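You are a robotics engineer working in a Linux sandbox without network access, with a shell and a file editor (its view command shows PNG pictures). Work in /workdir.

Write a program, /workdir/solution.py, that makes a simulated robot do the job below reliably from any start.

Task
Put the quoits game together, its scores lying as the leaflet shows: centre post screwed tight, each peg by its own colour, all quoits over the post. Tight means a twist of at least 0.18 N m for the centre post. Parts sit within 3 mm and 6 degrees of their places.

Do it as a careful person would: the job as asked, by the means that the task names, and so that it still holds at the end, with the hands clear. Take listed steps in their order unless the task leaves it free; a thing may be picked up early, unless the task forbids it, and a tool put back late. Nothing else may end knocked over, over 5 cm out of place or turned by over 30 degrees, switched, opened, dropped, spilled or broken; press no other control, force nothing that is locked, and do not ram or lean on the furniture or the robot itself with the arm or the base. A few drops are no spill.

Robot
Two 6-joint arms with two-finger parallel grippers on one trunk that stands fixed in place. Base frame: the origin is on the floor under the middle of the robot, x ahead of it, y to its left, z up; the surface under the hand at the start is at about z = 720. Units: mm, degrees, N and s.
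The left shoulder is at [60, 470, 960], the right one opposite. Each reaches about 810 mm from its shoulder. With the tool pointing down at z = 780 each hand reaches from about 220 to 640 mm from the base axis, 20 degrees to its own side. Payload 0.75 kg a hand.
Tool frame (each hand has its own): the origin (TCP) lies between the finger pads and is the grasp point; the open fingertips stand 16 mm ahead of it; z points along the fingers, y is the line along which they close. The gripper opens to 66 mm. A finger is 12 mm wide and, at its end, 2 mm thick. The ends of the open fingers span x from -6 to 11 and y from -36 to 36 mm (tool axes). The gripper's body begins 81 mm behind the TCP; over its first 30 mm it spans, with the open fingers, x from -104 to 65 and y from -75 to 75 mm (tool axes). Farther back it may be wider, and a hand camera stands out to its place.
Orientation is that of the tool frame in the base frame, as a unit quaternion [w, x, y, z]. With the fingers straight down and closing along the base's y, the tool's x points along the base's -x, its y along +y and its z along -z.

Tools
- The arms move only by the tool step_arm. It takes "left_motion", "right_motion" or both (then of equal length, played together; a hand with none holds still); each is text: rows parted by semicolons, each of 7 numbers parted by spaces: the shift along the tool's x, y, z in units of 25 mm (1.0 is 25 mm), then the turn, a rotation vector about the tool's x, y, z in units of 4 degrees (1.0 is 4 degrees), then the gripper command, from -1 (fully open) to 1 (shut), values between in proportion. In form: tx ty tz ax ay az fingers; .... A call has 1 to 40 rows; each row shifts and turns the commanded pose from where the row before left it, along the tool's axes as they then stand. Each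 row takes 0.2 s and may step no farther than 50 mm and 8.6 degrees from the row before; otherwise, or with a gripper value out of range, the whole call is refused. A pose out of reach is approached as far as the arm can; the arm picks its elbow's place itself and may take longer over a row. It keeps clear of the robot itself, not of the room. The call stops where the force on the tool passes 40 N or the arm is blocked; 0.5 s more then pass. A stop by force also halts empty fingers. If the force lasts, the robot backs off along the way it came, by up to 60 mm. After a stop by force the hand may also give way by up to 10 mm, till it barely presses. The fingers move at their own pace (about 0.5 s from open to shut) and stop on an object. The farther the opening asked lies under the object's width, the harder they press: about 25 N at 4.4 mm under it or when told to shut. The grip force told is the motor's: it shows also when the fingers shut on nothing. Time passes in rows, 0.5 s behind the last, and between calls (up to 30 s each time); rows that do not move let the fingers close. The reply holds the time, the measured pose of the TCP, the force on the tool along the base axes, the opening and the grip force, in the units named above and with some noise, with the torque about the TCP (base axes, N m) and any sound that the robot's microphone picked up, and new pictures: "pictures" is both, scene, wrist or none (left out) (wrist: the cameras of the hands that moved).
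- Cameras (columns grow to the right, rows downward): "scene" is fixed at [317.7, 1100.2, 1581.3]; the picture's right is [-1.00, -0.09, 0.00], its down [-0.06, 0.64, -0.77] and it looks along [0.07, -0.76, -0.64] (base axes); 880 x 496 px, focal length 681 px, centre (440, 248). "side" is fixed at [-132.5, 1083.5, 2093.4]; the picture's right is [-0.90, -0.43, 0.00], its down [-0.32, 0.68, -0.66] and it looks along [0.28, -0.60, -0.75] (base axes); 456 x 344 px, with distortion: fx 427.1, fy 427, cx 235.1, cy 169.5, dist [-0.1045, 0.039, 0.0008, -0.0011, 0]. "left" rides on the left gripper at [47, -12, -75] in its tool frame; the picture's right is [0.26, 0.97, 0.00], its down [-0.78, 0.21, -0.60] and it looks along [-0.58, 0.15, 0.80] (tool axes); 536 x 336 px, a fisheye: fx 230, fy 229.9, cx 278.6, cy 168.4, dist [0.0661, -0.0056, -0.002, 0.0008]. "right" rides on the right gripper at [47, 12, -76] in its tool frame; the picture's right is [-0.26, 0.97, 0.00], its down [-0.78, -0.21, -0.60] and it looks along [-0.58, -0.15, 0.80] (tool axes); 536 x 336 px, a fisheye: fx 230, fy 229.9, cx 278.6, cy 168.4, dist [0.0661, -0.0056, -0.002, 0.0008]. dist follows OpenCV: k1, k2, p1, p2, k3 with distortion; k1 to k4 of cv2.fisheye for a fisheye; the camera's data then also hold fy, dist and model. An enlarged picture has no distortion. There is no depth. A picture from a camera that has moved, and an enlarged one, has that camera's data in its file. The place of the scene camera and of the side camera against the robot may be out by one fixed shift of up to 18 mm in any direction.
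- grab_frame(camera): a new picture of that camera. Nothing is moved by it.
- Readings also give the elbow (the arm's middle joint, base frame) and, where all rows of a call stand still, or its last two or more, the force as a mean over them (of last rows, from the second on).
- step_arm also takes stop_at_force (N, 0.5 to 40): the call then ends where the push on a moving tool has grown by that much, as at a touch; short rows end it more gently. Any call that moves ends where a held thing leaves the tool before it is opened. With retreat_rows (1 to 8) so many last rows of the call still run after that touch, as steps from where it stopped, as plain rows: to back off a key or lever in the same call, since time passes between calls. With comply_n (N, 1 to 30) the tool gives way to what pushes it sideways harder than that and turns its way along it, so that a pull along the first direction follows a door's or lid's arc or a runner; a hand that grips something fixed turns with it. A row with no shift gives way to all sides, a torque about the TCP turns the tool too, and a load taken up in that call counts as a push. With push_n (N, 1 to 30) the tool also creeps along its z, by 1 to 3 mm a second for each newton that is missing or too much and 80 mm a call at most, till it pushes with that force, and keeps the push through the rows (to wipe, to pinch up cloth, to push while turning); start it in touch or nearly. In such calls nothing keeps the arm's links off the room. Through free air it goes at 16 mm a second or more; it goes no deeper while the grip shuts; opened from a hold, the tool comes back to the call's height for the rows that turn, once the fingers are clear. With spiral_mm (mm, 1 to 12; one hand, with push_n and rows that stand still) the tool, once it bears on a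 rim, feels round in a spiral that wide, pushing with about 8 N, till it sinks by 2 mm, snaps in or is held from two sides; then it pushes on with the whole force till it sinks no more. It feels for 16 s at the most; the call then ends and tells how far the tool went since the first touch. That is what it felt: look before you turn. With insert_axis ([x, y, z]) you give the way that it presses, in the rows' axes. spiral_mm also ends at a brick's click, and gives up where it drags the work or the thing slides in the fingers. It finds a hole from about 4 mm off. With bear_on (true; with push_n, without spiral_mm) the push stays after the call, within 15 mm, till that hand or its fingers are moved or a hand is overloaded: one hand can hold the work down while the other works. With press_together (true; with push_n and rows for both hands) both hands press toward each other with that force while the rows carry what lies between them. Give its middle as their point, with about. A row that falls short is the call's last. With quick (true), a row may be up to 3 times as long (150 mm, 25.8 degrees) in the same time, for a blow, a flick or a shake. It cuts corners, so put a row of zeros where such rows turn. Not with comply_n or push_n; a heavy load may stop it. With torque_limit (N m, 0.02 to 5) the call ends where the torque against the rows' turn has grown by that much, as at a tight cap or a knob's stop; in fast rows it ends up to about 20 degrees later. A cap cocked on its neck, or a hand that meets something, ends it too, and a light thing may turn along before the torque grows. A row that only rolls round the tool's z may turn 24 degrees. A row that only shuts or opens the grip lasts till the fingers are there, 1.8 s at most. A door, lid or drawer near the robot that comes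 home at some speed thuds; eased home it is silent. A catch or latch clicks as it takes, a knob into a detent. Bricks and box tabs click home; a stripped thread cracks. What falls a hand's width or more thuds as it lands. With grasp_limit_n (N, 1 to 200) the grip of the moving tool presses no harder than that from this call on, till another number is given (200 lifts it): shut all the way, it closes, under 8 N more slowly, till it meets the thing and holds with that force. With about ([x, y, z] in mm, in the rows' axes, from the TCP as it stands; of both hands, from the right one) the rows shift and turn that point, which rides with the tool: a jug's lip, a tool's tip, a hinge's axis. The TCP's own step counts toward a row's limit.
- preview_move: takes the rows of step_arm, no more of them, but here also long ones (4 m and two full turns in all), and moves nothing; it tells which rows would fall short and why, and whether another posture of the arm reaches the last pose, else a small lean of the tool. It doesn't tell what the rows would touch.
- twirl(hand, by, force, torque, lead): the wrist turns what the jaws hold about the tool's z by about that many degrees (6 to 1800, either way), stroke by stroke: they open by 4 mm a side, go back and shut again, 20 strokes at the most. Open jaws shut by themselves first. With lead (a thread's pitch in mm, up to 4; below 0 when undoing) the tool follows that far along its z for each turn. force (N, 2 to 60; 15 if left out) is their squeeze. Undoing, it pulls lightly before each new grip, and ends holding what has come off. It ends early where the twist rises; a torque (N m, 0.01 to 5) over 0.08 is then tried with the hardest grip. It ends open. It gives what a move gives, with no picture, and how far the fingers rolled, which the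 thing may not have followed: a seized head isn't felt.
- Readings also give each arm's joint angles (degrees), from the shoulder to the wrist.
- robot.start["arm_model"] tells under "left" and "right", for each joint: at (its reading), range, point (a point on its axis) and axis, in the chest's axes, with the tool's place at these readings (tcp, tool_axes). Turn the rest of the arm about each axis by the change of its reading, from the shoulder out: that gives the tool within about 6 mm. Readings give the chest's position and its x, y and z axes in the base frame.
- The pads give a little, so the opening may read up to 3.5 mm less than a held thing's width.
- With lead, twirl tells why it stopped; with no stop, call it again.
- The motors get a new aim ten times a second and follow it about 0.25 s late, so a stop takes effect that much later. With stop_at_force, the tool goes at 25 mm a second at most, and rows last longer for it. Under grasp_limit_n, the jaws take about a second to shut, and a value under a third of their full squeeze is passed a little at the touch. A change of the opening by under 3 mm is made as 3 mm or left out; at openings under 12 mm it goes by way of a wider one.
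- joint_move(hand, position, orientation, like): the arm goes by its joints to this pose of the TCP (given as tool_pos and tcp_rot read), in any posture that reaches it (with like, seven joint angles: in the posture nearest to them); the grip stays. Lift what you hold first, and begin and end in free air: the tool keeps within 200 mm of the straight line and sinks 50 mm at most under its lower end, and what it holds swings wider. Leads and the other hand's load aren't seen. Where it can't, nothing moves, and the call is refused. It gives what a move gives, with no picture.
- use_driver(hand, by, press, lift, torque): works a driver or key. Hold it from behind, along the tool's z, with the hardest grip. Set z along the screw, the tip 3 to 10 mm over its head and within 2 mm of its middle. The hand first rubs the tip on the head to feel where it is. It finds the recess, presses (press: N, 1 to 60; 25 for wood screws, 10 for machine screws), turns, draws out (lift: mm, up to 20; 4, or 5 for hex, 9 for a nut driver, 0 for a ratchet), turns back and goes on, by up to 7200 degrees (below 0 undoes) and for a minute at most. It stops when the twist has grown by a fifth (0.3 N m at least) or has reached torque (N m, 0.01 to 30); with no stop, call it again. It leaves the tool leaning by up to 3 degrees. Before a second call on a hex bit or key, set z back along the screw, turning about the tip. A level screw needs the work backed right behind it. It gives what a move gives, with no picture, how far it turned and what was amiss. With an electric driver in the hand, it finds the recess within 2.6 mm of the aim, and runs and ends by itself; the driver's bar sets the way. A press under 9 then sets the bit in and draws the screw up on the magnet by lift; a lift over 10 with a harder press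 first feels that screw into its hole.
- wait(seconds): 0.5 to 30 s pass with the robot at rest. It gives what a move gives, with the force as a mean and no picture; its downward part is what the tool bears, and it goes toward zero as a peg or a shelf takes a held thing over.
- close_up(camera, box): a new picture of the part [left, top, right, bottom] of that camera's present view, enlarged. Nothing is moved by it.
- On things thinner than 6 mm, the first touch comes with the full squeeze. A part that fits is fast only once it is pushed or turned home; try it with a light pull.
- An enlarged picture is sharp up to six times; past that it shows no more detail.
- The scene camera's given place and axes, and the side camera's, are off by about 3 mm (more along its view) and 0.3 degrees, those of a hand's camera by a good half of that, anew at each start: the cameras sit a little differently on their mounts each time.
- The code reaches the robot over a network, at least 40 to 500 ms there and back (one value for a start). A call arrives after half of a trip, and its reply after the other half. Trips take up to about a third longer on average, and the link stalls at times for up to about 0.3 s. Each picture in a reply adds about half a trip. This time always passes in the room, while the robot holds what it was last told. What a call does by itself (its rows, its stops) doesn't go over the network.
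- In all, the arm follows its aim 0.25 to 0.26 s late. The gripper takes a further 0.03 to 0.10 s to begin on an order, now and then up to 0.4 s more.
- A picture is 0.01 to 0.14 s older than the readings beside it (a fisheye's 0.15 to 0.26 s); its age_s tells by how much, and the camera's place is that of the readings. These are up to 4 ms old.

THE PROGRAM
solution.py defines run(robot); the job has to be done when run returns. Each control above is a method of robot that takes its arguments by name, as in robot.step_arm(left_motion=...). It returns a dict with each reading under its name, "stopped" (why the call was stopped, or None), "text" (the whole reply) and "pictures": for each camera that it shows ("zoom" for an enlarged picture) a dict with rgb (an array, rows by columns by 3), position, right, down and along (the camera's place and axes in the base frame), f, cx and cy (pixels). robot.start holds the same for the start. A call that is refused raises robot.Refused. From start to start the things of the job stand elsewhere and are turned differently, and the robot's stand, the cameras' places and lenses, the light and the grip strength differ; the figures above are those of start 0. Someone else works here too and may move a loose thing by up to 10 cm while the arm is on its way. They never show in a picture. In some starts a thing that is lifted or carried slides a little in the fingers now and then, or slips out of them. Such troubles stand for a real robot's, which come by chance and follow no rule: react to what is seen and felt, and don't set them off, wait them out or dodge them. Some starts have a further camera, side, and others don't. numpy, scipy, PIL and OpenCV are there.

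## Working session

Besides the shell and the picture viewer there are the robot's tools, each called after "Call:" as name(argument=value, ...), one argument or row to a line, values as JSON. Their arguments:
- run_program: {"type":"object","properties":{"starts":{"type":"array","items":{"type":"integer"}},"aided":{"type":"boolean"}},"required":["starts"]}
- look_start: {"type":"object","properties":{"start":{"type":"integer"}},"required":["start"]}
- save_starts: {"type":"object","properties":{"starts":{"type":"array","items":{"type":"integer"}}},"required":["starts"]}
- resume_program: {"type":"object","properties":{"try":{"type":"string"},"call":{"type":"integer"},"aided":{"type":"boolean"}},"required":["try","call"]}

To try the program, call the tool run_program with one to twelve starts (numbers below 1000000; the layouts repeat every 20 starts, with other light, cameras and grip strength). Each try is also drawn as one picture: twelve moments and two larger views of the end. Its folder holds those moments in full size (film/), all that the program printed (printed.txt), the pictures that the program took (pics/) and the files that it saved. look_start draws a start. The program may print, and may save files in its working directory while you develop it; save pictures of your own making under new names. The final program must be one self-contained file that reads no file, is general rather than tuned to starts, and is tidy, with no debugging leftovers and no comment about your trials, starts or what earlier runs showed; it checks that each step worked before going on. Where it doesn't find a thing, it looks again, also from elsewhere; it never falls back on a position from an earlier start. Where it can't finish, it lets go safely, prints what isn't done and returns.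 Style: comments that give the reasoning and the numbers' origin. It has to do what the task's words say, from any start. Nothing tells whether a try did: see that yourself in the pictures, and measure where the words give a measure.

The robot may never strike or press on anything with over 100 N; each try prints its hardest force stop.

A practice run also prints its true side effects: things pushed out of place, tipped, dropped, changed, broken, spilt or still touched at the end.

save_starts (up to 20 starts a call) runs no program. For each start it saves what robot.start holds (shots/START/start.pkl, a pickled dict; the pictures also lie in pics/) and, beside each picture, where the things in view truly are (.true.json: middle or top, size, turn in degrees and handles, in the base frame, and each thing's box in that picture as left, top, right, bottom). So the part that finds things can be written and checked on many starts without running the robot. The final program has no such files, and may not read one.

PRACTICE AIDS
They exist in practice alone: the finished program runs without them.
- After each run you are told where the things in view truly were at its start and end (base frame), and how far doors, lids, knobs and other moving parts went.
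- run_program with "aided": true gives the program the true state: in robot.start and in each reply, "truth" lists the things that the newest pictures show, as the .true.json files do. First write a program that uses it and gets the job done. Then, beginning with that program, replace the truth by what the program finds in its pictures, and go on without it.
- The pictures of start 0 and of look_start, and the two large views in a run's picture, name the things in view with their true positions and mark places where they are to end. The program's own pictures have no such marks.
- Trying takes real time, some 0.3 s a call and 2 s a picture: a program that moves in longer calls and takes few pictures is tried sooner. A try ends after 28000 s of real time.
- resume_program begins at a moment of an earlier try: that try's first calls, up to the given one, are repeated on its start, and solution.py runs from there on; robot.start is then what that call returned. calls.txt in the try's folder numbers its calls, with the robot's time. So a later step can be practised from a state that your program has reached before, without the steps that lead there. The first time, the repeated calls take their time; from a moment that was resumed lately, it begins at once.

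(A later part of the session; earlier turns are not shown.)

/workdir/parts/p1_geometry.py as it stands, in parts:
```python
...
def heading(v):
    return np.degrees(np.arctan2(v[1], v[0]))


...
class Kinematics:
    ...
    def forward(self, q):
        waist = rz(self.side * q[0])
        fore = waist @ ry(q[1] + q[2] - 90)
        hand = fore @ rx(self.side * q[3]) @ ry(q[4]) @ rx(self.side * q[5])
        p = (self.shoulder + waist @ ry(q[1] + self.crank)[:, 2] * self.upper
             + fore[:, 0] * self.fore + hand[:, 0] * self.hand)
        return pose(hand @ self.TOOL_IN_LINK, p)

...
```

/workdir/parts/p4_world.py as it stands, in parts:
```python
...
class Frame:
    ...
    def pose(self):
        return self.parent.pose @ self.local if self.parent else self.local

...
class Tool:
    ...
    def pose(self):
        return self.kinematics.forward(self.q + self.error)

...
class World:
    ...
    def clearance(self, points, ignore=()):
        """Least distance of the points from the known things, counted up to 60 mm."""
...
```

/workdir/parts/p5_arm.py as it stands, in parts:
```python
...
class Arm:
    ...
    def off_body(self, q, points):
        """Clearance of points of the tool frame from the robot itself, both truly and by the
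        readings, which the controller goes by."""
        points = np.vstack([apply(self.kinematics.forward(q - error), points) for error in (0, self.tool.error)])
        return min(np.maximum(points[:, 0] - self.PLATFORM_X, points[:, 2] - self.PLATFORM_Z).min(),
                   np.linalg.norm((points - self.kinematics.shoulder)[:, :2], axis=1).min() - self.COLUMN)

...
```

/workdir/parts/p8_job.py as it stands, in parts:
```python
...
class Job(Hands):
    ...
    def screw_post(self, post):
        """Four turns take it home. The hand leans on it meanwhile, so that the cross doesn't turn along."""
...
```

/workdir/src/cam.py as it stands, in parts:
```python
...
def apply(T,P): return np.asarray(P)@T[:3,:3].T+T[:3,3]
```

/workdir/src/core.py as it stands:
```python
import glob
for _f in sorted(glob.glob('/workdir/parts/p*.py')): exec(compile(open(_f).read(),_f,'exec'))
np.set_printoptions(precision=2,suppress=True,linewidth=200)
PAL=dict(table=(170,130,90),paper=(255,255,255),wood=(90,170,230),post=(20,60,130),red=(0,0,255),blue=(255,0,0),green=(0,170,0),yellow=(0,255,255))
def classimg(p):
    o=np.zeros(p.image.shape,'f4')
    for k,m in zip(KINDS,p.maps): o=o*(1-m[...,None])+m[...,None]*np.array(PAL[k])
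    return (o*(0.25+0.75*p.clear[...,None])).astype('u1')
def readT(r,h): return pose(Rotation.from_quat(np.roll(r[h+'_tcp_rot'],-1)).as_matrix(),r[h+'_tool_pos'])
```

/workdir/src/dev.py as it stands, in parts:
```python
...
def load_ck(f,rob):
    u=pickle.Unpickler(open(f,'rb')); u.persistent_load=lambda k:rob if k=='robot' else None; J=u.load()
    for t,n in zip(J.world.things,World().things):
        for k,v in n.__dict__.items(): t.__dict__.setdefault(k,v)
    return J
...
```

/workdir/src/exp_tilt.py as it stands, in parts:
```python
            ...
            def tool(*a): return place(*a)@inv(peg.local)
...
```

```bash
cd /workdir && cat parts/p7_hands.py
```

```text
# ---------------------------------------------------------------------------------------------
# Handling the parts.
# ---------------------------------------------------------------------------------------------

class Hands:
    """Looking for things, taking them and setting them down, with either arm."""

    # Where a hand hovers to look the table over: x, y (toward its own side), yaw and lean. The
    # first four cover the arm's half of it; the rest see behind things and out to the edges.
    STATIONS = [(330, 100, 0, -12), (370, 120, -20, 22), (370, 330, 0, 22), (330, 340, 20, -12),
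                (330, 560, 50, 5), (450, 480, 10, 25), (470, 300, -80, 5), (400, 60, -70, 15), (300, 200, 90, 0)]
    SPREAD = 56.0  # opened to this, the fingers press a quoit from within with their full force

    def __init__(self, robot):
        self.robot, self.world = robot, World()
        self.arms = [Arm(robot, self.world, hand) for hand in ("left", "right")]
        self.planner = Planner(self.world, self.arms)
        self.racked = {}  # where each peg stood in the rack

    def park(self, arm):
        if not arm.parked:
            arm.travel(pose(looking_down(0), (300, np.sign(arm.kinematics.shoulder[1]) * 540, 1000)))
            arm.parked = True

    def free(self, arm):
        """Gets the other arm out of this arm's way."""
        for other in self.arms:
            if other is not arm:
                self.park(other)

    # Finding

    def sweep(self, arm, stations, wanted=None):
        """Pictures from above, till the wanted thing is found; each with its camera's pose."""
        side, views = np.sign(arm.kinematics.shoulder[1]), []
        for x, y, yaw, lean in stations:
            if wanted and not wanted.missing:
                break
            with contextlib.suppress(Setback):  # the leaflet may stand in the way of a station
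                arm.travel(pose(looking_down(side * yaw, lean), (x, side * y, 1000)), FULL_OPENING)
                views.append((arm.look().picture, arm.camera.pose))
        self.park(arm)
        return views

    def survey(self):
        world, views = self.world, []
        for arm in self.arms:
            arm.find_fingers(self.robot.start["pictures"][arm.hand])
            arm.look(self.robot.start["pictures"][arm.hand])
        for arm in self.arms[::-1]:
            views += self.sweep(arm, self.STATIONS[:4])
        dbg("leaflet", world.fit_leaflet(views), world.leaflet.pose[:3, 3], heading(world.leaflet.pose[:, 0]))
        for thing in world.kit:
            if not self.seek(thing) and thing not in world.quoits:
                raise Setback("the %s is nowhere to be seen" % thing.name)
        world.fit_rack()
        self.racked = {peg: inv(world.rack.pose) @ peg.pose for peg in world.pegs}
        self.planner.map_table(views)

    def look_at(self, point, away, turn=0.0, slant=0.0):
        """Points a hand camera at a point from that far away, if it can at that slant; turn asks for
        another side. A hand with a load does the looking itself, so that the load stays low."""
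        options = []
        arms = [arm for arm in self.arms if arm.held] or self.arms
        for arm, yaw, lean in itertools.product(arms, range(0, 360, 30), (0, 15, -15, 30, 45)):
            R = looking_down(yaw, lean)
            T = pose(R, point - away * R[:, 2])
            strain = self.planner.strain(arm, T, FULL_OPENING, arm.held, 0)
            if strain is not None:
                side = wrap(yaw - turn - heading(point - arm.kinematics.shoulder))
                options.append((strain + lean_cost(lean - slant) + (side / 45) ** 2 + arm.parked, arm, T))
        for _, arm, T in sorted(options, key=lambda option: option[0])[:1]:
            self.free(arm)
            arm.travel(T, None if arm.held else FULL_OPENING)
            return arm.look()
        return None

    def seek(self, thing):
        """Looks for a missing thing: where it was, from three sides, and then all over the table."""
        for turn in (0, 90, -90):
            if thing.known and thing.missing:
                dbg("SEEK", thing.name, turn)
                self.look_at(apply(thing.pose, thing.shape.middle), 240, turn)
        for arm in sorted(self.arms, key=lambda arm: arm.away(thing)):
            if thing.missing and not any(other.held for other in self.arms):
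                dbg("SWEEP for", thing.name, arm.hand)
                self.free(arm)
                self.sweep(arm, self.STATIONS, thing)
        return not thing.missing

    @staticmethod
    def anchor(frame, local):
        """A function that tells the pose of a place on the frame as it is known by then. It raises
        a Setback where the frame is gone, or has moved so far that the plan may not hold."""
        planned = frame.pose @ local

        def now():
            T = frame.pose @ local
            if frame.misses or distance(T, planned) > 15 or np.linalg.norm(untwist(inv(T) @ planned)[3:]) > 10:
                raise Setback("the %s is not where it was" % frame.name)
            return T
        return now

    # Taking and setting down

    def close_on(self, arm, thing, grip):
        arm.grip = grip
        arm.set_fingers(self.SPREAD if thing in self.world.quoits else 0)
        dbg("closed", arm.width, arm.reply[arm.hand + "_grip_force"], arm.reply["stopped"])
        if not arm.holds(thing):
            raise Setback("the fingers missed the %s" % thing.name)

    def line_up(self, arm, goal, opening, height, tolerance):
        """Looks at goal() from above, and brings the empty fingers to that height over it."""
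        self.free(arm)
        arm.travel(shift(z=height + 65) @ goal(), FULL_OPENING)
        arm.look()
        arm.opening = opening
        arm.settle(lambda: shift(z=height) @ goal(), PAD, tolerance)

    def reach_for(self, arm, goal, opening, height):
        self.line_up(arm, goal, opening, height, 1.3)
        arm.slide([goal()], 6, touching=True)

    def take(self, thing, move):
        arm, grip, goal = move.arm, move.grip, self.anchor(thing, move.grip.tool)
        dbg("TAKE", thing.name, arm.hand, grip.cost, untwist(grip.tool), arm.joints(goal()))
        self.reach_for(arm, goal, grip.opening, 32)
        arm.look()
        arm.error(goal(), PAD)  # dev
        # The closing fingers centre the thing; along x and z it stays where it is.
        off = untwist(inv(arm.pose) @ goal()) * (1, 0, 1, 0, 1, 0)
        self.close_on(arm, thing, grip)
        thing.put(arm.tool, twist(off) @ inv(grip.tool), IN_HAND)
        thing.fallen = False
        before = thing.local  # dev
        arm.lift(45, 8)
        thing.loosen(IN_HAND)
        arm.look()
        dbg("in hand", untwist(thing.local @ inv(before)), arm.width)

    def hover(self, arm, thing, place, height, tolerance):
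        """Brings the held thing to that height over place(). It may have slid on the way."""
        def goal():
            return shift(z=height) @ place() @ inv(thing.local)

        held = thing.local
        arm.travel(shift(z=55) @ goal())
        thing.loosen(IN_HAND)
        arm.look()
        slid = untwist(thing.local @ inv(held))
        if max(np.linalg.norm(slid[:3]), np.linalg.norm(slid[3:])) < 8:  # else the plan may not hold
            arm.settle(goal, thing.local[:3, 3], tolerance)
            if not thing.misses:
                return
        raise Setback("the %s has shifted in the fingers" % thing.name)

    @staticmethod
    def lower_to(arm, thing, places, stride):
        arm.slide([place @ inv(thing.local) for place in places], stride, touching=True)

    @staticmethod
    def height_over(arm, thing, place):
        """Looks how far the held thing still is above place()."""
        thing.loosen(IN_HAND)
        arm.tool.strained()
        arm.look()
        dbg("   at", untwist(inv(place()) @ thing.pose), arm.reply[arm.hand + "_contact_force"], arm.width)
        return (inv(place()) @ thing.pose)[2, 3]

    def let_go(self, arm, thing, base, local, sigmas, rise=70):
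        arm.release()
        thing.put(base, local, sigmas)
        arm.lift(rise)
        return arm.look()

    def set_down(self, arm, thing, spot):
        table = self.world.table
        dbg("SET DOWN", thing.name, spot[:3, 3])
        self.hover(arm, thing, self.anchor(table, spot), 18, 1.5)
        self.lower_to(arm, thing, [shift(z=-2) @ table.pose @ spot], 4)
        self.let_go(arm, thing, table, spot, NUDGED)

    def draw_in(self, quoit):
        """Slides a quoit nearer that lies too far out for a sure hold: the leaning fingertips
        need only get just inside it."""
        arm = min(self.arms, key=lambda arm: arm.away(quoit))
        out, floor = unit((quoit.pose[:3, 3] - arm.kinematics.shoulder) * (1, 1, 0)), self.world.table.pose[2, 3]
        hooks = [low_grip(quoit.pose[:3, 3] - short * out, looking_down(heading(out), lean), floor, 16)
                 for short, lean in itertools.product((6, 12, 18), (22, 30, 36, 42))]
        hook = next((T for T in hooks if arm.reaches(T, 16, 5.0)), None)
        if hook is None:
            raise Setback("the %s is out of reach" % quoit.name)
        dbg("DRAW IN", arm.joints(hook))
        way = max((rz(angle) @ out * -80 for angle in (0, 30, -30)), key=lambda way: self.world.clearance(
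            np.vstack([apply(quoit.pose, quoit.shape.cloud) + s * way for s in (0.5, 1)]), [quoit]))
        self.reach_for(arm, self.anchor(quoit, inv(quoit.pose) @ hook), 16, 28)
        arm.set_fingers(self.SPREAD)
        arm.slide([shift(*way + 2 * UP) @ arm.pose], 6, touching=True)
        arm.set_fingers(16)
        quoit.put(self.world.table, shift(*way) @ quoit.local, (10, 10, *NUDGED[2:]))
        arm.lift(70)
        arm.look()

    def bring(self, thing, base, seats, purpose, near=()):
        """Takes the thing in a grip that gets it to one of the seats on base, by way of the table
        if need be. Returns the arm that holds it, and that seat."""
        self.empty_hands(keep=thing)
        for _ in range(4):
            held = isinstance(thing.parent, Tool)
            if not held and not self.seek(thing):
                raise Setback("the %s is nowhere to be seen" % thing.name)
            if not held and (purpose == "stand" or thing.fallen):
                view = self.look_at(apply(thing.pose, thing.shape.middle), 110, 90)
                if thing.misses:
                    continue
                if view and thing.seen is view and purpose == "stand":
                    self.world.tell_ends(thing, view)
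            places = [base.pose @ seat for seat in seats]
            move = self.planner.relayed(thing, places, purpose, near) if places else None
            if move is None and thing in self.world.quoits and not held:
                self.draw_in(thing)
                continue
            if move is None:
                raise Setback("no arm can move the %s" % thing.name)
            if not held:
                self.take(thing, move)
            for place, seat in zip(places, seats):
                if place is move.place:
                    return move.arm, seat
            self.set_down(move.arm, thing, inv(self.world.table.pose) @ move.place)
        raise Setback("the %s doesn't get within reach" % thing.name)

    def carry(self, thing, places, purpose="carry"):
        """Moves the thing to one of these places on the table."""
        table = self.world.table
        arm, spot = self.bring(thing, table, [inv(table.pose) @ place for place in places], purpose)
        self.set_down(arm, thing, spot)

    def put_aside(self, thing):
        self.carry(thing, sum(itertools.islice(self.planner.spots(thing, thing.resting(), thing.pose[:3, 3]), 10), []))

    def insert_peg(self, peg, base, seat):
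        """Puts the peg into the hole at the pose seat on base, and lets go only once it is in: let
        go on the rim, it would topple and roll off. What the camera misjudges changes with the side
        that it looks from, so after two misses the hand takes another."""
        seats = turned(seat)
        for _ in range(3):
            arm, chosen = self.bring(peg, base, seats, "fit" if peg.upright() else "stand")
            if any(self.feel_in(arm, peg, base, chosen, tilt) for tilt in (12, -12)):
                return self.leave_peg(arm, peg, base, seat)
            seats = [T for T in seats if angle_between(T[:3, 0], chosen[:3, 0]) > 50]
        raise Setback("the %s doesn't go into its hole" % peg.name)

    def leave_peg(self, arm, peg, base, seat):
        """Lets go of a peg in its hole, where it stays as high and as askew as it is."""
        off = inv(base.pose @ seat) @ peg.pose
        self.let_go(arm, peg, base, seat @ pose(turn_onto(UP, off[:3, 2]), off[2, 3] * UP), SEATED)

    def feel_in(self, arm, peg, base, seat, tilt):
        """One try at a hole; True if the peg went in, else it is lifted off again.

        The tenon has 0.4 mm of play a side, less than the arm can hold to. So the peg is tilted till
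        its edge dips into the hole, drawn across to the far rim and raised: that finds the hole from
        2 mm off. It tilts along the fingers' closing line, as it swings the other way."""
        side = inv(peg.local)[:3, 1]

        def askew(angle, ahead, height):
            return seat @ pose(rot(np.cross(UP, side) * angle), side * ahead + height * UP)

        tilt = next((angle for angle in (tilt, -tilt)
                     if arm.reaches(base.pose @ askew(angle, 0, 25) @ inv(peg.local), arm.width, 5.0)), 0)
        dbg("PLANT", tilt)
        self.hover(arm, peg, self.anchor(base, askew(tilt, -tilt / 4, 0)), 25, 0.8)
        held = peg.local  # it may swing as it goes in; the hand must not follow that
        steps = (tilt, -tilt / 4, 15), (tilt, tilt / 4, 13), (tilt / 2, tilt / 6, 12), (0, tilt / 12, 11)
        self.lower_to(arm, peg, [base.pose @ askew(*step) for step in steps], 1.5)
        # A peg sticks from 4 mm deep on, and lifting it then would lift the cross: so in doubt it
        # is pressed harder before it is taken to be on the rim.
        for forces, limit in (((4, 7), TENON_LENGTH), ((10, 13, 16, 16, 10), TENON_LENGTH - 1.5)):
            arm.push_down(forces, PAD, base.pose @ seat @ inv(held))
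            base.loosen(NUDGED)
            if self.height_over(arm, peg, lambda: base.pose @ seat) > limit:
                arm.lift(25, 4)
                return False
        return True

    def empty_hands(self, keep=None):
        for arm in self.arms:
            if arm.held in self.world.pegs and arm.held is not keep:
                self.insert_peg(arm.held, self.world.rack, self.racked[arm.held])
            elif arm.held and arm.held is not keep:
                self.put_aside(arm.held)

    def lay_down(self, arm):
        """The last resort: lowers what is held onto whatever is below it, and lets go there."""
        world, thing = self.world, arm.held
        points = apply(arm.pose, arm.cloud(arm.width, (thing, thing.local)))
        drops = np.arange(0, max(points[:, 2].min() - world.table.pose[2, 3], 1), 2)
        drop = next((d for d in drops if world.clearance(points - d * UP, [thing]) < 2), drops[-1])
        with contextlib.suppress(Setback):
            arm.slide([shift(z=-drop) @ arm.pose], 6, touching=True)
        arm.release()
        world.lose(thing)
        arm.lift(70)

    def recover(self):
        """After a setback: what is still in the fingers, and where has the rest gone?"""
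        world = self.world
        for arm in self.arms:
            if arm.held:
                arm.set_fingers(arm.opening)  # a stop also halts the fingers
                if not arm.holds(arm.held):
                    dbg("LOST", arm.held.name, arm.width)
                    world.lose(arm.held)
            if arm.grip and not arm.held:
                arm.release()
        for thing in world.kit:
            if thing.parent is world.table and thing.misses and not self.seek(thing) and thing is not world.lower:
                thing.parent = None
```

```bash
cd /workdir && cat parts/p8_job.py; cat src/dev.py src/sol_res.py src/replay2.py src/ed.py
```

```text
# ---------------------------------------------------------------------------------------------
# The job, in the leaflet's order: lower bar, upper bar, post, pegs, quoits.
# ---------------------------------------------------------------------------------------------

class Job(Hands):
    TIGHT = 0.18   # N m, from the task
    GAP, TILT = 2.0, 4.5  # mm and degrees: the task's 3 and 6, less what a picture may be off
    STROKE = 150   # degrees to either side; the wrist rolls 175
    RUN_IN = 1400  # degrees that the post turns freely: a little short of the thread's four turns

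    def __init__(self, robot):
        super().__init__(robot)
        world = self.world
        # Seen from above, the leaflet has the scores running anticlockwise red, yellow, blue, green.
        arms = {"red": (-1, 0), "yellow": (0, -1), "blue": (1, 0), "green": (0, 1)}
        self.seats = {world.upper: pose(rz(90)), world.post: shift(z=BAR_HEIGHT)}
        for peg, colour in zip(world.pegs, COLOURS):
            self.seats[peg] = shift(*np.multiply(arms[colour], HOLE_AT), BAR_HEIGHT - TENON_LENGTH)
        self.faulty = []   # parts that the last inspection showed to sit badly
        self.turned = 0.0  # degrees by which the post has been screwed down
        self.drags = []    # N m read while it ran freely, which is the wrist's own friction
        self.twists = []   # N m beyond that, each time that it turned no farther

    def done(self, part):
        world = self.world
        if part.parent is not world.lower or part in world.quoits:
            return part.parent is world.lower
        return part not in self.faulty and (part is not world.post or self.screwed())

    def screwed(self):
        """Tight in two goes, or at least as tight as the fingers get it in five."""
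        return sum(twist > self.TIGHT for twist in self.twists) >= 2 or len(self.twists) >= 5

    def prepare_site(self):
        """Lays the lower bar where the arms reach the whole cross, and clears the room for it."""
        world, planner = self.world, self.planner
        for _ in range(3):
            moving = planner.choose_site()
            dbg("site", moving, planner.site[:3, 3], heading(planner.site[:, 0]))
            for thing in planner.in_the_way(planner.site, moving):
                self.put_aside(thing)
            if not moving:
                return
            self.carry(world.lower, [planner.site])

    def join_bars(self, upper):
        lower, seat = self.world.lower, self.seats[upper]
        self.prepare_site()
        arm, _ = self.bring(upper, lower, [seat], "fit")
        place = aim = self.anchor(lower, seat)
        for _ in range(3):
            dbg("JOIN")
            # The stud enters the bar's hole 26 mm above the seat, the notches meet at 24 mm.
            self.hover(arm, upper, aim, 33, 0.5)
            for height, target in ((18, aim), (-3, place)):
                self.lower_to(arm, upper, [shift(z=height) @ target()], 2.6)
                lower.loosen(NUDGED)
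                if self.height_over(arm, upper, place) > max(height, 0) + 4:
                    break
            else:
                return self.let_go(arm, upper, lower, seat, SEATED)
            missed = (inv(place()) @ upper.pose)[:2, 3]
            aim = self.anchor(lower, seat @ shift(*np.clip(-0.4 * missed, -1, 1)))
            arm.lift(25, 4)
        raise Setback("the bars don't go together")

    def stand_post(self):
        """The post lies on its side, and must be held from its top to be turned."""
        world, planner, post = self.world, self.planner, self.world.post
        spots, seats = [], turned(world.lower.pose @ self.seats[post])
        for variants in itertools.islice(planner.spots(post, np.eye(4), post.pose[:3, 3]), 80):
            if len(spots) < 96 and planner.direct(post, seats, "screw", T=variants[0])[0] < 3:
                spots += variants
        post.stances = [post.stances[0], np.eye(4)]
        self.carry(post, spots, "stand")

    def mount_post(self):
        """Sets the post onto the stud, whose top 9 mm go in before the thread takes."""
        lower, post = self.world.lower, self.world.post
        if not post.upright():
            self.stand_post()
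            if not (self.seek(post) and post.upright()):
                raise Setback("the post fell over")
        arm, seat = self.bring(post, lower, turned(self.seats[post]), "screw")
        place = self.anchor(lower, seat)
        for _ in range(4):
            dbg("MOUNT")
            self.hover(arm, post, place, 22, 0.6)
            self.lower_to(arm, post, [shift(z=4) @ place()], 2.6)
            lower.loosen(NUDGED)
            if self.height_over(arm, post, place) < 10:
                post.put(lower, inv(lower.pose) @ post.pose, SEATED)
                return arm
            arm.lift(20, 4)
        raise Setback("the post doesn't go onto its stud")

    def grip_post(self, arm, grip):
        """Takes the mounted post with the wrist wound back for a stroke. Shut off its axis, the
        fingers would drag the cross about."""
        lower, post = self.world.lower, self.world.post
        top = self.anchor(lower, shift(z=BAR_HEIGHT + grip.tool[2, 3]))
        start = arm.kinematics.side * -self.STROKE

        def goal():
            q = arm.joints(pose(looking_down(0), top()[:3, 3]))
            return arm.kinematics.forward(np.append(q[:5], start + arm.tool.error[5]))

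        if distance(arm.pose, goal()) > 15:
            self.reach_for(arm, goal, grip.opening, 45)
        else:
            arm.roll(start, 20)
            lower.loosen(NUDGED)
            post.loosen((0.3, 0.3, 1, 0.5, 0.5, 0))
            arm.look()
            offset, turn = arm.error(goal(), (0, 0, 0))
            if np.linalg.norm(offset * (1, 1, 0.2)) > 2.3 or np.linalg.norm(turn[:2]) > 2:
                arm.lift(45)
                self.reach_for(arm, goal, grip.opening, 45)
        self.close_on(arm, post, grip)

    def screw_post(self, post):
        """Four turns take it home. The hand leans on it meanwhile, so that the cross doesn't turn along."""
        lower = self.world.lower
        if post.parent is lower:
            move = self.planner.direct(post, [post.pose], "screw", [lower, self.world.upper])[1]
            if move is None:
                raise Setback("no arm gets to the post")
            arm, grip = move.arm, move.grip
        else:
            arm = self.mount_post()
            grip = arm.grip
        grip = grip._replace(opening=60)
        for _ in range(14):
            if not arm.grip:
                self.grip_post(arm, grip)
            arm.grip = grip
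            arm.press(15, (0, 0, 0))
            self.stroke(arm)
            arm.press(0, (0, 0, 0))
            arm.release()
            if self.screwed():
                lower.loosen(NUDGED)
                post.loosen(SEATED)
                arm.lift(70)
                return arm.look()
        raise Setback("the post doesn't get tight")

    def stroke(self, arm):
        """One clockwise stroke of the wrist. A brisk one would overrun the stop and swing back, which
        slackens the post again; so the last part goes step by step, on till the fingers slip."""
        side = arm.kinematics.side

        def roll(angle, pace, **options):
            before = arm.tool.q[5]
            stopped = arm.roll(side * min(side * arm.aim[5] + angle, self.STROKE), pace, **options)
            if stopped and "torque" not in stopped:
                raise Setback("the %s arm stopped: %s" % (arm.hand, stopped))
            self.turned = self.RUN_IN if stopped else self.turned + side * (arm.tool.q[5] - before)
            dbg("stroke" if pace > 2 else "  wind", self.turned, stopped and stopped[:60], arm.reply[arm.hand + "_ft_torque"][2], arm.reply[arm.hand + "_contact_force"], arm.width)
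            return arm.reply[arm.hand + "_ft_torque"][2]

        if self.turned < self.RUN_IN - 10:
            self.drags.append(roll(self.RUN_IN - self.turned, 8, torque_limit=0.12))
            arm.press(15, (0, 0, 0))
        firm = []  # the twists read since the post met its seat; it turns 10 degrees more at most
        while side * arm.aim[5] < self.STROKE - 1 and len(firm) < (4 if max(firm, default=0) > 1.5 * self.TIGHT else 8):
            if len(firm) in (4, 6):  # a weak grip needs all its friction for the twist
                arm.press(14 - len(firm), (0, 0, 0))
            beyond = roll(4, 2) - np.median(self.drags)
            firm += [beyond] * bool(firm or beyond > 0.12)  # four times the reading's noise
        if len(firm) >= 4:
            self.twists.append(max(firm))
            dbg("TWIST", self.twists[-1])

    def plant_peg(self, peg):
        lower, seat = self.world.lower, self.seats[peg]
        off = inv(lower.pose @ seat) @ peg.pose
        in_hole = not peg.missing and peg.upright() and np.linalg.norm(off[:2, 3]) < 6 and off[2, 3] < TENON_LENGTH - 2
        if in_hole and peg.parent is not lower:  # left there by a setback; it must not be pulled out
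            for arm in self.arms:
                if arm.held is peg:
                    self.leave_peg(arm, peg, lower, seat)
            peg.put(lower, seat, SEATED)
        if peg.parent is not lower:
            self.insert_peg(peg, lower, seat)
        self.faulty.append(peg)
        self.press_home(peg)

    def press_home(self, peg):
        """A peg takes up to 25 N to go home, more than the grip holds, so it is pressed from above.
        The joints' friction takes about 6 N off what is asked."""
        world, seat = self.world, self.seats[peg]
        self.empty_hands()
        T = world.lower.pose @ seat
        move = self.planner.direct(peg, [T], "press", T=T)[1]
        if move is None:
            raise Setback("no arm gets onto the %s" % peg.name)
        arm, tip, goal = move.arm, (3, 0, FINGERTIP), self.anchor(world.lower, seat @ move.grip.tool)

        def on_top():
            return shift(*apply(peg.pose, PEG_LENGTH * UP) - apply(world.lower.pose @ seat, PEG_LENGTH * UP)) @ goal()

        dbg("TAMP", arm.hand, untwist(move.grip.tool))
        self.line_up(arm, on_top, move.grip.opening, TENON_LENGTH, 1.0)
        dbg("   top", untwist(inv(seat) @ peg.local), peg.misses)
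        arm.slide([on_top()], 2.6, touching=True)
        arm.press(8, tip, shift(z=-3) @ on_top())
        arm.push_down((13, 19, 25, 30, 34, 34, 25), tip, goal())  # which also draws a cocked peg upright
        world.lower.loosen(NUDGED)
        peg.put(world.lower, seat, SEATED)
        arm.lift(50, 6)
        arm.look()

    def ring_post(self, quoit):
        """The fingers hold the quoit from within and straddle the post as they lower it. The palm
        would meet the post's top 10 mm short of the cross, so the first quoit falls that far."""
        world, lower = self.world, self.world.lower
        level = BAR_HEIGHT + ROPE_RADIUS * (1 + 2 * sum(q.parent is lower for q in world.quoits))
        above = max(level + 3, 42)
        arm, seat = self.bring(quoit, lower, turned(shift(z=above)), "fit", [world.post, *world.quoits])
        place = self.anchor(lower, seat)
        dbg("RING")
        self.hover(arm, quoit, place, BAR_HEIGHT + POST_LENGTH + 20 - above, 1.2)
        self.lower_to(arm, quoit, [place()], 8)
        if self.height_over(arm, quoit, place) > 25:
            arm.lift(50)
            raise Setback("the %s caught on the post" % quoit.name)
        self.let_go(arm, quoit, lower, shift(z=level), (3, 3, 2, 3, 3, 0), 110)

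    def inspect(self):
        """Looks at the cross aslant from several sides, as heights hardly show from above. A seat
        leaves its part only two ways to be out of place: too high, or askew."""
        world, lower = self.world, self.world.lower
        self.recover()
        self.empty_hands()
        parts, views = [part for part in self.seats if part.parent is lower], []
        lower.loosen(NUDGED)
        for part in parts:
            part.put(lower, self.seats[part], SEATED)
        for turn in (-50, 50):
            views.append(self.look_at(apply(lower.pose, 40 * UP), 190, turn, 30))
        for turn, part in itertools.product((100, -100, 0), parts):
            if part.seen not in views:
                views.append(self.look_at(apply(part.pose, part.shape.middle), 150, turn, 15))
        self.faulty = []
        for part in parts:
            off = inv(self.seats[part]) @ part.local
            dbg("INSPECT", part.name, untwist(off), part.seen in views, part.misses)
            if part in world.pegs and part.seen not in views:
                world.lose(part)
            elif off[2, 3] > self.GAP or angle_between(off[:3, 2], UP) > self.TILT:
                self.faulty.append(part)
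        dbg("TRUTH", self, "peg", "post")

    def attempt(self, step, part):
        told = set()
        for _ in range(6):
            if self.done(part):
                break
            try:
                dbg("STEP", part.name, self)
                self.recover()
                step(part)
                self.faulty = [other for other in self.faulty if other is not part]
                dbg("seated", part.name, untwist(inv(self.seats.get(part, np.eye(4))) @ part.local), part.misses)
            except Setback as why:
                dbg("SETBACK", why)
                if str(why) not in told:
                    told.add(str(why))
                    print("%s: %s" % (part.name, why))
        return self.done(part)

    def plant_pegs(self):
        """Plants the pegs that aren't home, till an inspection finds them all so."""
        for _ in range(3):
            planted = [self.attempt(self.plant_peg, peg) for peg in self.world.pegs]
            with contextlib.suppress(Setback):
                self.inspect()
            if planted == [self.done(peg) for peg in self.world.pegs]:
                return

    def assemble(self):
        world = self.world
        if self.attempt(self.join_bars, world.upper) and self.attempt(self.screw_post, world.post):
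            self.plant_pegs()
            for quoit in sorted(world.quoits, key=lambda quoit: min(arm.away(quoit) for arm in self.arms)):
                self.attempt(self.ring_post, quoit)
            self.plant_pegs()  # the hands have worked close by them since

    def finish(self):
        """Puts down what is still held, takes the hands clear and tells what isn't done."""
        with contextlib.suppress(Setback):
            self.recover()
            self.empty_hands()
        for arm in self.arms:
            with contextlib.suppress(Setback):
                if arm.held:
                    self.lay_down(arm)
                self.park(arm)
        undone = [part.name for part in self.world.kit[1:] if not self.done(part)]
        print("Not in place: %s." % ", ".join(undone) if undone else "The game is put together.")
        if self.twists:
            print("The post took a twist of about %.2f N m." % max(self.twists))


def run(robot):
    job = Job(robot)
    try:
        job.survey()
        job.assemble()
    except Setback as why:
        print("Giving up: %s." % why)
    job.finish()
# development hooks: overlays, logs
import sys; sys.path.insert(0,'/workdir/src')
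import core, pickle, os, time
from core import *
def overlay(W,view,S=1.5):
    p=view.picture; im=cv2.resize(p.image[...,::-1].astype('u1'),None,fx=S,fy=S,interpolation=cv2.INTER_CUBIC)
    for t in W.things:
        if t.known:
            M=inv(view.camera.pose)@t.pose; pts=t.shape.edges(inv(M)[:3,3])[0]; px=p.project(apply(M,pts)); v=view.visibility(t,M)(pts,px)
            for u in px[v]: cv2.circle(im,tuple(((u+.5)*S).astype(int)),0,(0,0,255) if t.misses else (255,0,255),-1)
    return im
class Rec:
    """wraps the robot, records calls and replies"""
    def __init__(s,robot):
        s.r=robot; s.start=robot.start; s.Refused=robot.Refused; s.truth=robot.start.get('truth'); s.n=0; s.clock=0
        s.f=None if isinstance(robot,Replay) else open('log.pkl','wb'); s.put('start',{},robot.start)
    def put(s,name,k,r):
        if not s.f: return
        if isinstance(r,dict): r=dict(r,pictures={c:dict(p,rgb=cv2.imencode('.png',p['rgb'])[1].tobytes()) for c,p in (r.get('pictures') or {}).items()})
        pickle.dump((name,k,r),s.f); s.f.flush()
    def __getattr__(s,name):
        def f(**k):
            s.n+=1
            try: r=getattr(s.r,name)(**k)
            except s.Refused as e: s.put(name,k,('refused',str(e))); raise
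            s.put(name,k,r); s.truth=r.get('truth') or s.truth; s.clock=r.get('clock',0) or s.clock
            snd=[l for l in r.get('text','').split('\n') if 'sound' in l or 'heard' in l or 'microphone' in l]
            if snd: dbg('SOUND',s.n,*snd)
            return r
        return f
    def save(s): pass
def rawlog(f):
    L=[]
    with open(f,'rb') as h:
        while True:
            try: e=pickle.load(h)
            except Exception: return L
            if isinstance(e,list): return e
            L.append(e)
def loadlog(f):
    L=rawlog(f)
    for _,_,r in L:
        if isinstance(r,dict):
            for p in (r.get('pictures') or {}).values(): p['rgb']=cv2.imdecode(np.frombuffer(p['rgb'],'u1'),1)
    return L
class Replay:
    class Refused(Exception): pass
    class End(BaseException): pass
    def __init__(s,f): s.log=loadlog(f); s.start=s.log[0][2]; s.n=0
    def __getattr__(s,name):
        def f(**k):
            s.n+=1
            if s.n>=len(s.log) or s.log[s.n][0]!=name: print('replay ends at',s.n,name); raise Replay.End()
            r=s.log[s.n][2]
            if isinstance(r,tuple): raise s.Refused(r[1])
            return r
        return f
LOG=None; SHOTS=True
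def dbg(*a):
    global LOG
    if LOG is None: LOG=open('dbg.txt','w')
    if a[0]=='PEGS':
        P=[u for u in a[1].robot.truth or () if 'peg' in u['name'] and np.linalg.norm((u['centre']-a[1].pose[:3,3])[:2])<25]
        for u in P: dbg('      TRUE',u['name'],u['centre'],'yaw',u['yaw'],'tilt',u['tilt'])
        return
    if a[0]=='TRUTH': return tr(a[1].robot,*a[2:])
    if a[0]=='STEP':
        J=a[2]; save_ck(J); a=('STEP',a[1],'call',J.robot.n,'clock',J.robot.__dict__.get('clock'))
    print(*[round(float(x),2) if isinstance(x,(float,np.floating)) else x for x in a],file=LOG); LOG.flush()
core.dbg=dbg
_look=Arm.look; _track=World.track; _search=World.search; _fit=View.fit; _absorb=World.absorb
notes=[]; last={}
def fit(s,t,M,sp):
    f=_fit(s,t,M,sp); last['f']=f; last['gate']=''; return f
def absorb(s,t,c,f):
    r=_absorb(s,t,c,f); last['gate']='' if r else 'GATE'; return r
def nm(t): return t.name[:3] if t.name[0]!='q' else 'q'+t.name[-1]
def track(s,t,v):
    last['f']=None; r=_track(s,t,v); f=last['f']
    if f and f.in_view>=24: notes.append('%s:%d/%.2f%s%s'%(nm(t),f.in_view,f.quality,last['gate'],{True:'',False:'!',None:'?'}[r]))
    return r
def search(s,t,v):
    r=_search(s,t,v)
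    if r: notes.append('FOUND-%s%s'%(nm(t),apply(t.pose,t.shape.middle).round()))
    return r
def look(s,data=None):
    notes.clear(); v=_look(s,data); n=s.robot.n
    tag='%03d%s'%(n,s.hand[0]); dbg('  look',tag,*notes)
    if SHOTS: os.makedirs('ov',exist_ok=True); cv2.imwrite('ov/%s.jpg'%tag,overlay(s.world,v),[1,88])
    return v
Arm.look=look; World.track=track; World.search=search; View.fit=fit; World.absorb=absorb
_err=Arm.error
def error(s,g,p):
    o,t=_err(s,g,p); dbg('  err',o,t); return o,t
Arm.error=error
def compare(W,rob):
    for t in W.things:
        if t.known and rob.truth:
            c=apply(t.pose,t.shape.middle); key=t.name.split()[0]
            c2=[u for u in rob.truth if key in u['name'] and ('peg' in u['name'])==('peg' in t.name)]
            if c2:
                u=min(c2,key=lambda u:np.linalg.norm(c-u['centre'])); dbg('   cmp',t.name,c.round(1),'true',u['centre'],'yaw %.1f'%heading(t.pose[:,0]),u['yaw'],u['tilt'])
_play=Arm.play
JOINTS=False
def play(s,path,**k):
    a0,q0=s.aim,s.tool.q; r=_play(s,path,**k)
    if JOINTS: dbg('     n%d'%len(path),'back',path[min(1,len(path)-1)]-a0,'daim',path[-1]-a0,'dq',s.tool.q-q0,'lag',path[-1]-s.tool.q)
    return r
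Arm.play=play
class _P(pickle.Pickler):
    def persistent_id(s,o): return 'robot' if isinstance(o,Rec) else 'view' if isinstance(o,View) else None
def save_ck(J,f=None):
    with open(f or 'ck_%03d.pkl'%J.robot.n,'wb') as h: _P(h).dump(J)
def load_ck(f,rob):
    u=pickle.Unpickler(open(f,'rb')); u.persistent_load=lambda k:rob if k=='robot' else None; J=u.load()
    for t,n in zip(J.world.things,World().things):
        for k,v in n.__dict__.items(): t.__dict__.setdefault(k,v)
    return J
def tr(rob,*keys):
    for u in rob.truth or ():
        if any(k in u['name'] for k in keys): dbg('      TRUE',u['name'],u['centre'],'yaw',u['yaw'],'tilt',u['tilt'],u['foot_top_z'])
import os; os.environ["OMP_NUM_THREADS"]=os.environ["OPENBLAS_NUM_THREADS"]="1"
import sys; sys.path.insert(0,"/workdir/src")
from dev import *
cv2.setNumThreads(1)
def run(robot):
    rob=Rec(robot); J=load_ck('/workdir/runs/CK',rob)
    BODY
    dbg('END',rob.n,rob.clock)
# replay2.py logdir ck n0 code
import sys,os; os.environ["OMP_NUM_THREADS"]="1"; sys.path.insert(0,'/workdir/src')
import dev
from dev import *
f=os.path.abspath(sys.argv[1]); ck=os.path.abspath(sys.argv[2]); os.makedirs('/tmp/rp',exist_ok=True); os.chdir('/tmp/rp'); os.system('rm -rf ov')
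R=dev.Replay(f+'/log.pkl'); rob=dev.Rec(R); R.n=rob.n=int(sys.argv[3]); J=load_ck(ck,rob)
try: exec(sys.argv[4])
except dev.Replay.End: pass
class F:
    def __init__(s,p): s.p='/workdir/parts/'+p+'.py'; s.s=open(s.p).read()
    def rep(s,a,b):
        assert s.s.count(a)==1,(s.s.count(a),a); s.s=s.s.replace(a,b); return s
    def cut(s,a,b,new):
        assert s.s.count(a)==1,(s.s.count(a),a); i=s.s.index(a); j=s.s.index(b,i) if b else len(s.s); s.s=s.s[:i]+new+s.s[j:]; return s
    def __enter__(s): return s
    def __exit__(s,e,*a):
        if e is None: open(s.p,'w').write(s.s)
```

```bash
cd /workdir && ls runs | tail -30; ls runs/032_start27 | head -30; cat src/stat.sh src/sec.sh src/brief.sh; grep -n "STEP\|SETBACK" runs/032_start27/dbg.txt; nproc
```

```text
027_start9
028_start13
028_start15
028_start16
028_start17
028_start20
028_start21
028_start22
028_start25
028_start26
028_start3
028_start4
028_start8
029_start21
030_start22
031_start22
032_start21
032_start23
032_start24
032_start27
032_start29
032_start30
032_start31
032_start32
032_start34
032_start35
032_start38
032_start39
033_start24
034_start24
calls.txt
ck_018.pkl
ck_022.pkl
ck_103.pkl
ck_104.pkl
dbg.txt
film
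film.png
log.pkl
ov
pics
printed.txt
solution.py
for d in /workdir/runs/$(printf %03d $1)_start*; do f=$d/dbg.txt; echo "${d##*start}: join $(grep -c JOIN $f) mount $(grep -c MOUNT $f) strokes $(grep -c ^stroke $f) plant $(grep -c PLANT $f) ring $(grep -c RING $f) takes $(grep -c TAKE $f) errs $(grep -c '  err' $f) gates $(grep -c GATE $f) steps $(grep STEP $f | sed 's/.*call \([0-9]*\).*/\1/' | tr '\n' ' ') $(grep -h TWIST $f | tr '\n' ' ') $(grep END $f)"; done
# sec.sh run start from-pattern to-pattern [width] [keep looks]
f=/workdir/runs/$(printf %03d $1)_start$2/dbg.txt
sed -n "/$3/,/$4/p" $f | { if [ -z "$6" ]; then grep -v -e "  look " -e "  err "; elif [ "$6" = e ]; then grep -v "  look "; else cat; fi; } | sed 's/TRUE //; s/\.0,/,/g; s/\.0\]/]/g; s/\.0 / /g; s/  */ /g; s/\[ /[/g' | cut -c1-${5:-130}
# brief.sh run start from to [l]
sh /workdir/src/sec.sh $1 $2 "$3" "$4" 120 $5 | awk '/ push /{p=$0; on=1; next} on&&/quoit peg/{q=$0; next} {if(on){print p, q; on=0; q=""} print}' | grep -v -e closed -e "in hand" -e "INSPECT [uc]" -e "^ centre" -e " err " -e "wind "
12:STEP upper bar call 18 clock 38.2
17:SETBACK the upper bar is not where it was
18:STEP upper bar call 22 clock 51.5
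96:STEP centre post call 103 clock 237.8
97:SETBACK no clear way for the left arm
98:STEP centre post call 104 clock 251.6
99:SETBACK no clear way for the left arm
100:STEP centre post call 104 clock 251.6
101:SETBACK no clear way for the left arm
102:STEP centre post call 104 clock 251.6
103:SETBACK no clear way for the left arm
104:STEP centre post call 104 clock 251.6
105:SETBACK no clear way for the left arm
106:STEP centre post call 104 clock 251.6
107:SETBACK no clear way for the left arm
2
```

```bash
cd /workdir && cat > /tmp/t27.py <<'E'
import sys,os; sys.path.insert(0,'/workdir/src'); os.chdir('/tmp')
import dev
from dev import *
import traceback
class R:
    n=0
    class Refused(Exception): pass
J=load_ck('/workdir/runs/032_start27/ck_103.pkl',R())
W=J.world
for t in W.things: print(t.name,t.pose[:3,3],heading(t.pose[:,0]),heading(t.pose[:,2]),t.misses)
for a in J.arms: print(a.hand,a.pose[:3,3],a.tool.q,a.tool.error,a.parked)
_room=Arm.room
def room(s,path,points):
    r=_room(s,path,points)
    out=[]
    for q in (path[0],path[len(path)//2],path[-1]):
        there=apply(s.kinematics.forward(q),points); read=q-s.tool.error
        out.append((s.kinematics.forward(q)[:3,3].round(),round(s.world.clearance(there,[s.held]),1),round(s.off_body(q,points),1),((read<s.kinematics.low)|(read>s.kinematics.high)).nonzero()[0]))
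    print(round(r,1),out); return r
Arm.room=room
try: J.screw_post(W.post)
except Exception: traceback.print_exc()
E
python3 /tmp/t27.py
```

```text
lower bar [348.85  58.64 718.71] 134.98756295468596 -162.9106797381753 0
upper bar [348.76  58.73 718.01] -135.02609089663898 -140.4303369080842 0
red peg [441.41 339.86 727.93] -2.093254595082286e-05 81.47705110504975 0
blue peg [436.55 443.91 727.84] -8.920284396236339e-05 59.53827322092169 0
green peg [443.81 287.84 728.17] 2.835280776792887e-05 99.33949594096146 0
yellow peg [439.13 391.73 728.1 ] 1.3711578332183993e-05 88.76205022028034 0
centre post [229.49 382.2  732.02] -103.16427154085461 -95.48268201124341 0
quoit 1 [ 413.32 -261.74  726.36] 0.00011502847078611446 101.55218969083462 0
quoit 2 [ 702.98 -222.19  726.23] -1.0553676477174972e-05 70.15642207923501 0
quoit 3 [ 256.96 -283.47  726.48] -8.848483919624125e-06 14.687185939093883 0
rack [439.93 366.72 719.  ] 92.93509844881984 71.57530964278511 0
leaflet [566.   146.   719.09] 1.1666628441377753 69.81836698150467 0
left [299.24 535.17 997.52] [-17.6  -20.2  122.4    5.49  79.03 -15.26] [ 1.35  0.49 -0.12 -4.18 -1.63 -1.55] True
right [316.93  26.65 804.63] [  62.36   50.27   58.96    1.85   69.55 -161.04] [ 0.54  1.11 -1.59 -2.58  0.73 -0.57] False
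40.6 [(array([317.,  27., 805.]), np.float64(43.2), np.float64(61.0), array([], dtype=int64)), (array([ 325., -270.,  913.]), 60.0, np.float64(98.8), array([], dtype=int64)), (array([ 300., -540., 1000.]), 60.0, np.float64(50.4), array([], dtype=int64))]Traceback (most recent call last):
  File "/tmp/t27.py", line 21, in <module>
    try: J.screw_post(W.post)
         ~~~~~~~~~~~~^^^^^^^^
  File "/workdir/parts/p8_job.py", line 130, in screw_post
    arm = self.mount_post()
  File "/workdir/parts/p8_job.py", line 81, in mount_post
    self.stand_post()
    ~~~~~~~~~~~~~~~^^
  File "/workdir/parts/p8_job.py", line 75, in stand_post
    self.carry(post, spots, "stand")
    ~~~~~~~~~~^^^^^^^^^^^^^^^^^^^^^^
  File "/workdir/parts/p7_hands.py", line 237, in carry
    arm, spot = self.bring(thing, table, [inv(table.pose) @ place for place in places], purpose)
                ~~~~~~~~~~^^^^^^^^^^^^^^^^^^^^^^^^^^^^^^^^^^^^^^^^^^^^^^^^^^^^^^^^^^^^^^^^^^^^^^
  File "/workdir/parts/p7_hands.py", line 214, in bring
    view = self.look_at(apply(thing.pose, thing.shape.middle), 110, 90)
  File "/workdir/parts/p7_hands.py", line 73, in look_at
    self.free(arm)
    ~~~~~~~~~^^^^^
  File "/workdir/parts/p7_hands.py", line 29, in free
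    self.park(other)
    ~~~~~~~~~^^^^^^^
  File "/workdir/parts/p7_hands.py", line 22, in park
    arm.travel(pose(looking_down(0), (300, np.sign(arm.kinematics.shoulder[1]) * 540, 1000)))
    ~~~~~~~~~~^^^^^^^^^^^^^^^^^^^^^^^^^^^^^^^^^^^^^^^^^^^^^^^^^^^^^^^^^^^^^^^^^^^^^^^^^^^^^^^
  File "/workdir/parts/p5_arm.py", line 209, in travel
    self.run(self.commands(rise + rise[-1:] + across + across[-1:] + fall + fall[-1:]))
    ~~~~~~~~^^^^^^^^^^^^^^^^^^^^^^^^^^^^^^^^^^^^^^^^^^^^^^^^^^^^^^^^^^^^^^^^^^^^^^^^^^^
  File "/workdir/parts/p5_arm.py", line 96, in run
    stopped = self.play(path)
  File "/workdir/src/dev.py", line 106, in play
    a0,q0=s.aim,s.tool.q; r=_play(s,path,**k)
                            ~~~~~^^^^^^^^^^^^
  File "/workdir/parts/p5_arm.py", line 84, in play
    reply = self.note(self.robot.step_arm(**{self.hand + "_motion": motion}, **options))
                      ^^^^^^^^^^^^^^^^^^^
AttributeError: 'R' object has no attribute 'step_arm'
```

```bash
cd /workdir && sed -i 's/ck_103/ck_104/' /tmp/t27.py && python3 /tmp/t27.py 2>&1 | sed 's/np.float64//g; s/array//g; s/, dtype=int64//g' | sed -n 13,40p; cat src/plan_all.sh; ls src
```

```text
  File "/workdir/parts/p7_hands.py", line 237, in carry
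    arm, spot = self.bring(thing, table, [inv(table.pose) @ place for place in places], purpose)
                ~~~~~~~~~~^^^^^^^^^^^^^^^^^^^^^^^^^^^^^^^^^^^^^^^^^^^^^^^^^^^^^^^^^^^^^^^^^^^^^^
  File "/workdir/parts/p7_hands.py", line 214, in bring
    view = self.look_at(apply(thing.pose, thing.shape.middle), 110, 90)
  File "/workdir/parts/p7_hands.py", line 74, in look_at
    arm.travel(T, None if arm.held else FULL_OPENING)
    ~~~~~~~~~~^^^^^^^^^^^^^^^^^^^^^^^^^^^^^^^^^^^^^^^
  File "/workdir/parts/p5_arm.py", line 203, in travel
    raise Setback("no clear way for the %s arm" % self.hand)
core.Setback: no clear way for the left arm
lower bar [348.85  58.64 718.71] 134.98756295468596 -162.9106797381753 0
upper bar [348.76  58.73 718.01] -135.02609089663898 -140.4303369080842 0
red peg [441.41 339.86 727.93] -2.093254595082286e-05 81.47705110504975 0
blue peg [436.55 443.91 727.84] -8.920284396236339e-05 59.53827322092169 0
green peg [443.81 287.84 728.17] 2.835280776792887e-05 99.33949594096146 0
yellow peg [439.13 391.73 728.1 ] 1.3711578332183993e-05 88.76205022028034 0
centre post [229.49 382.2  732.02] -103.16427154085461 -95.48268201124341 0
quoit 1 [ 413.32 -261.74  726.36] 0.00011502847078611446 101.55218969083462 0
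quoit 2 [ 702.98 -222.19  726.23] -1.0553676477174972e-05 70.15642207923501 0
quoit 3 [ 256.96 -283.47  726.48] -8.848483919624125e-06 14.687185939093883 0
rack [439.93 366.72 719.  ] 92.93509844881984 71.57530964278511 0
leaflet [566.   146.   719.09] 1.1666628441377753 69.81836698150467 0
left [299.24 535.17 997.52] [-17.6  -20.2  122.4    5.49  79.03 -15.26] [ 1.35  0.49 -0.12 -4.18 -1.63 -1.55] True
right [ 298.89 -536.14  997.84] [-17.55 -21.12 124.05   4.54  76.43 -17.79] [ 0.61  1.13 -1.59 -2.71  0.71 -0.59] True
-2.0 [(([299., 535., 998.]), 60.0, (50.0), ([])), (([261., 420., 911.]), 60.0, (12.6), ([])), (([225., 331., 842.]), 60.0, (4.2), ([]))]
4.2 [(([299., 535., 998.]), 60.0, (50.0), ([])), (([298., 417., 914.]), 60.0, (47.9), ([])), (([225., 331., 842.]), 60.0, (4.2), ([]))]
-101.4 [(([299., 535., 998.]), 60.0, (50.0), ([])), (([165., 452., 876.]), 60.0, (-83.0), ([])), (([225., 331., 842.]), 60.0, (4.2), ([]))]
export OMP_NUM_THREADS=1 OPENBLAS_NUM_THREADS=1; cd /workdir; (timeout 560 python3 src/t_plan.py $(seq 0 9) >/tmp/o1 2>&1 & timeout 560 python3 src/t_plan.py $(seq 10 19) > /tmp/o2 2>&1; wait); cat /tmp/o1 /tmp/o2 | cut -c1-400
__pycache__
brief.sh
cam.py
core.py
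crop.py
dev.py
dv.py
ed.py
exp_tilt.py
kin.py
mkck.py
mont.py
mot.py
plan_all.sh
replay.py
replay2.py
sec.sh
show.sh
sol_dev.py
sol_drop.py
sol_res.py
stat.sh
t_calls.py
t_cls.py
t_end.py
t_fing.py
t_fing2.py
t_insp.py
t_join.py
t_jumps.py
t_map.py
t_pegs.py
t_plan.py
t_prof.py
t_roll.py
t_roll2.py
t_sett.py
t_stiff.py
t_stops.py
t_sv.py
t_tamp.py
t_truth.py
t_wind.py
t_world.py
vis0.py
```

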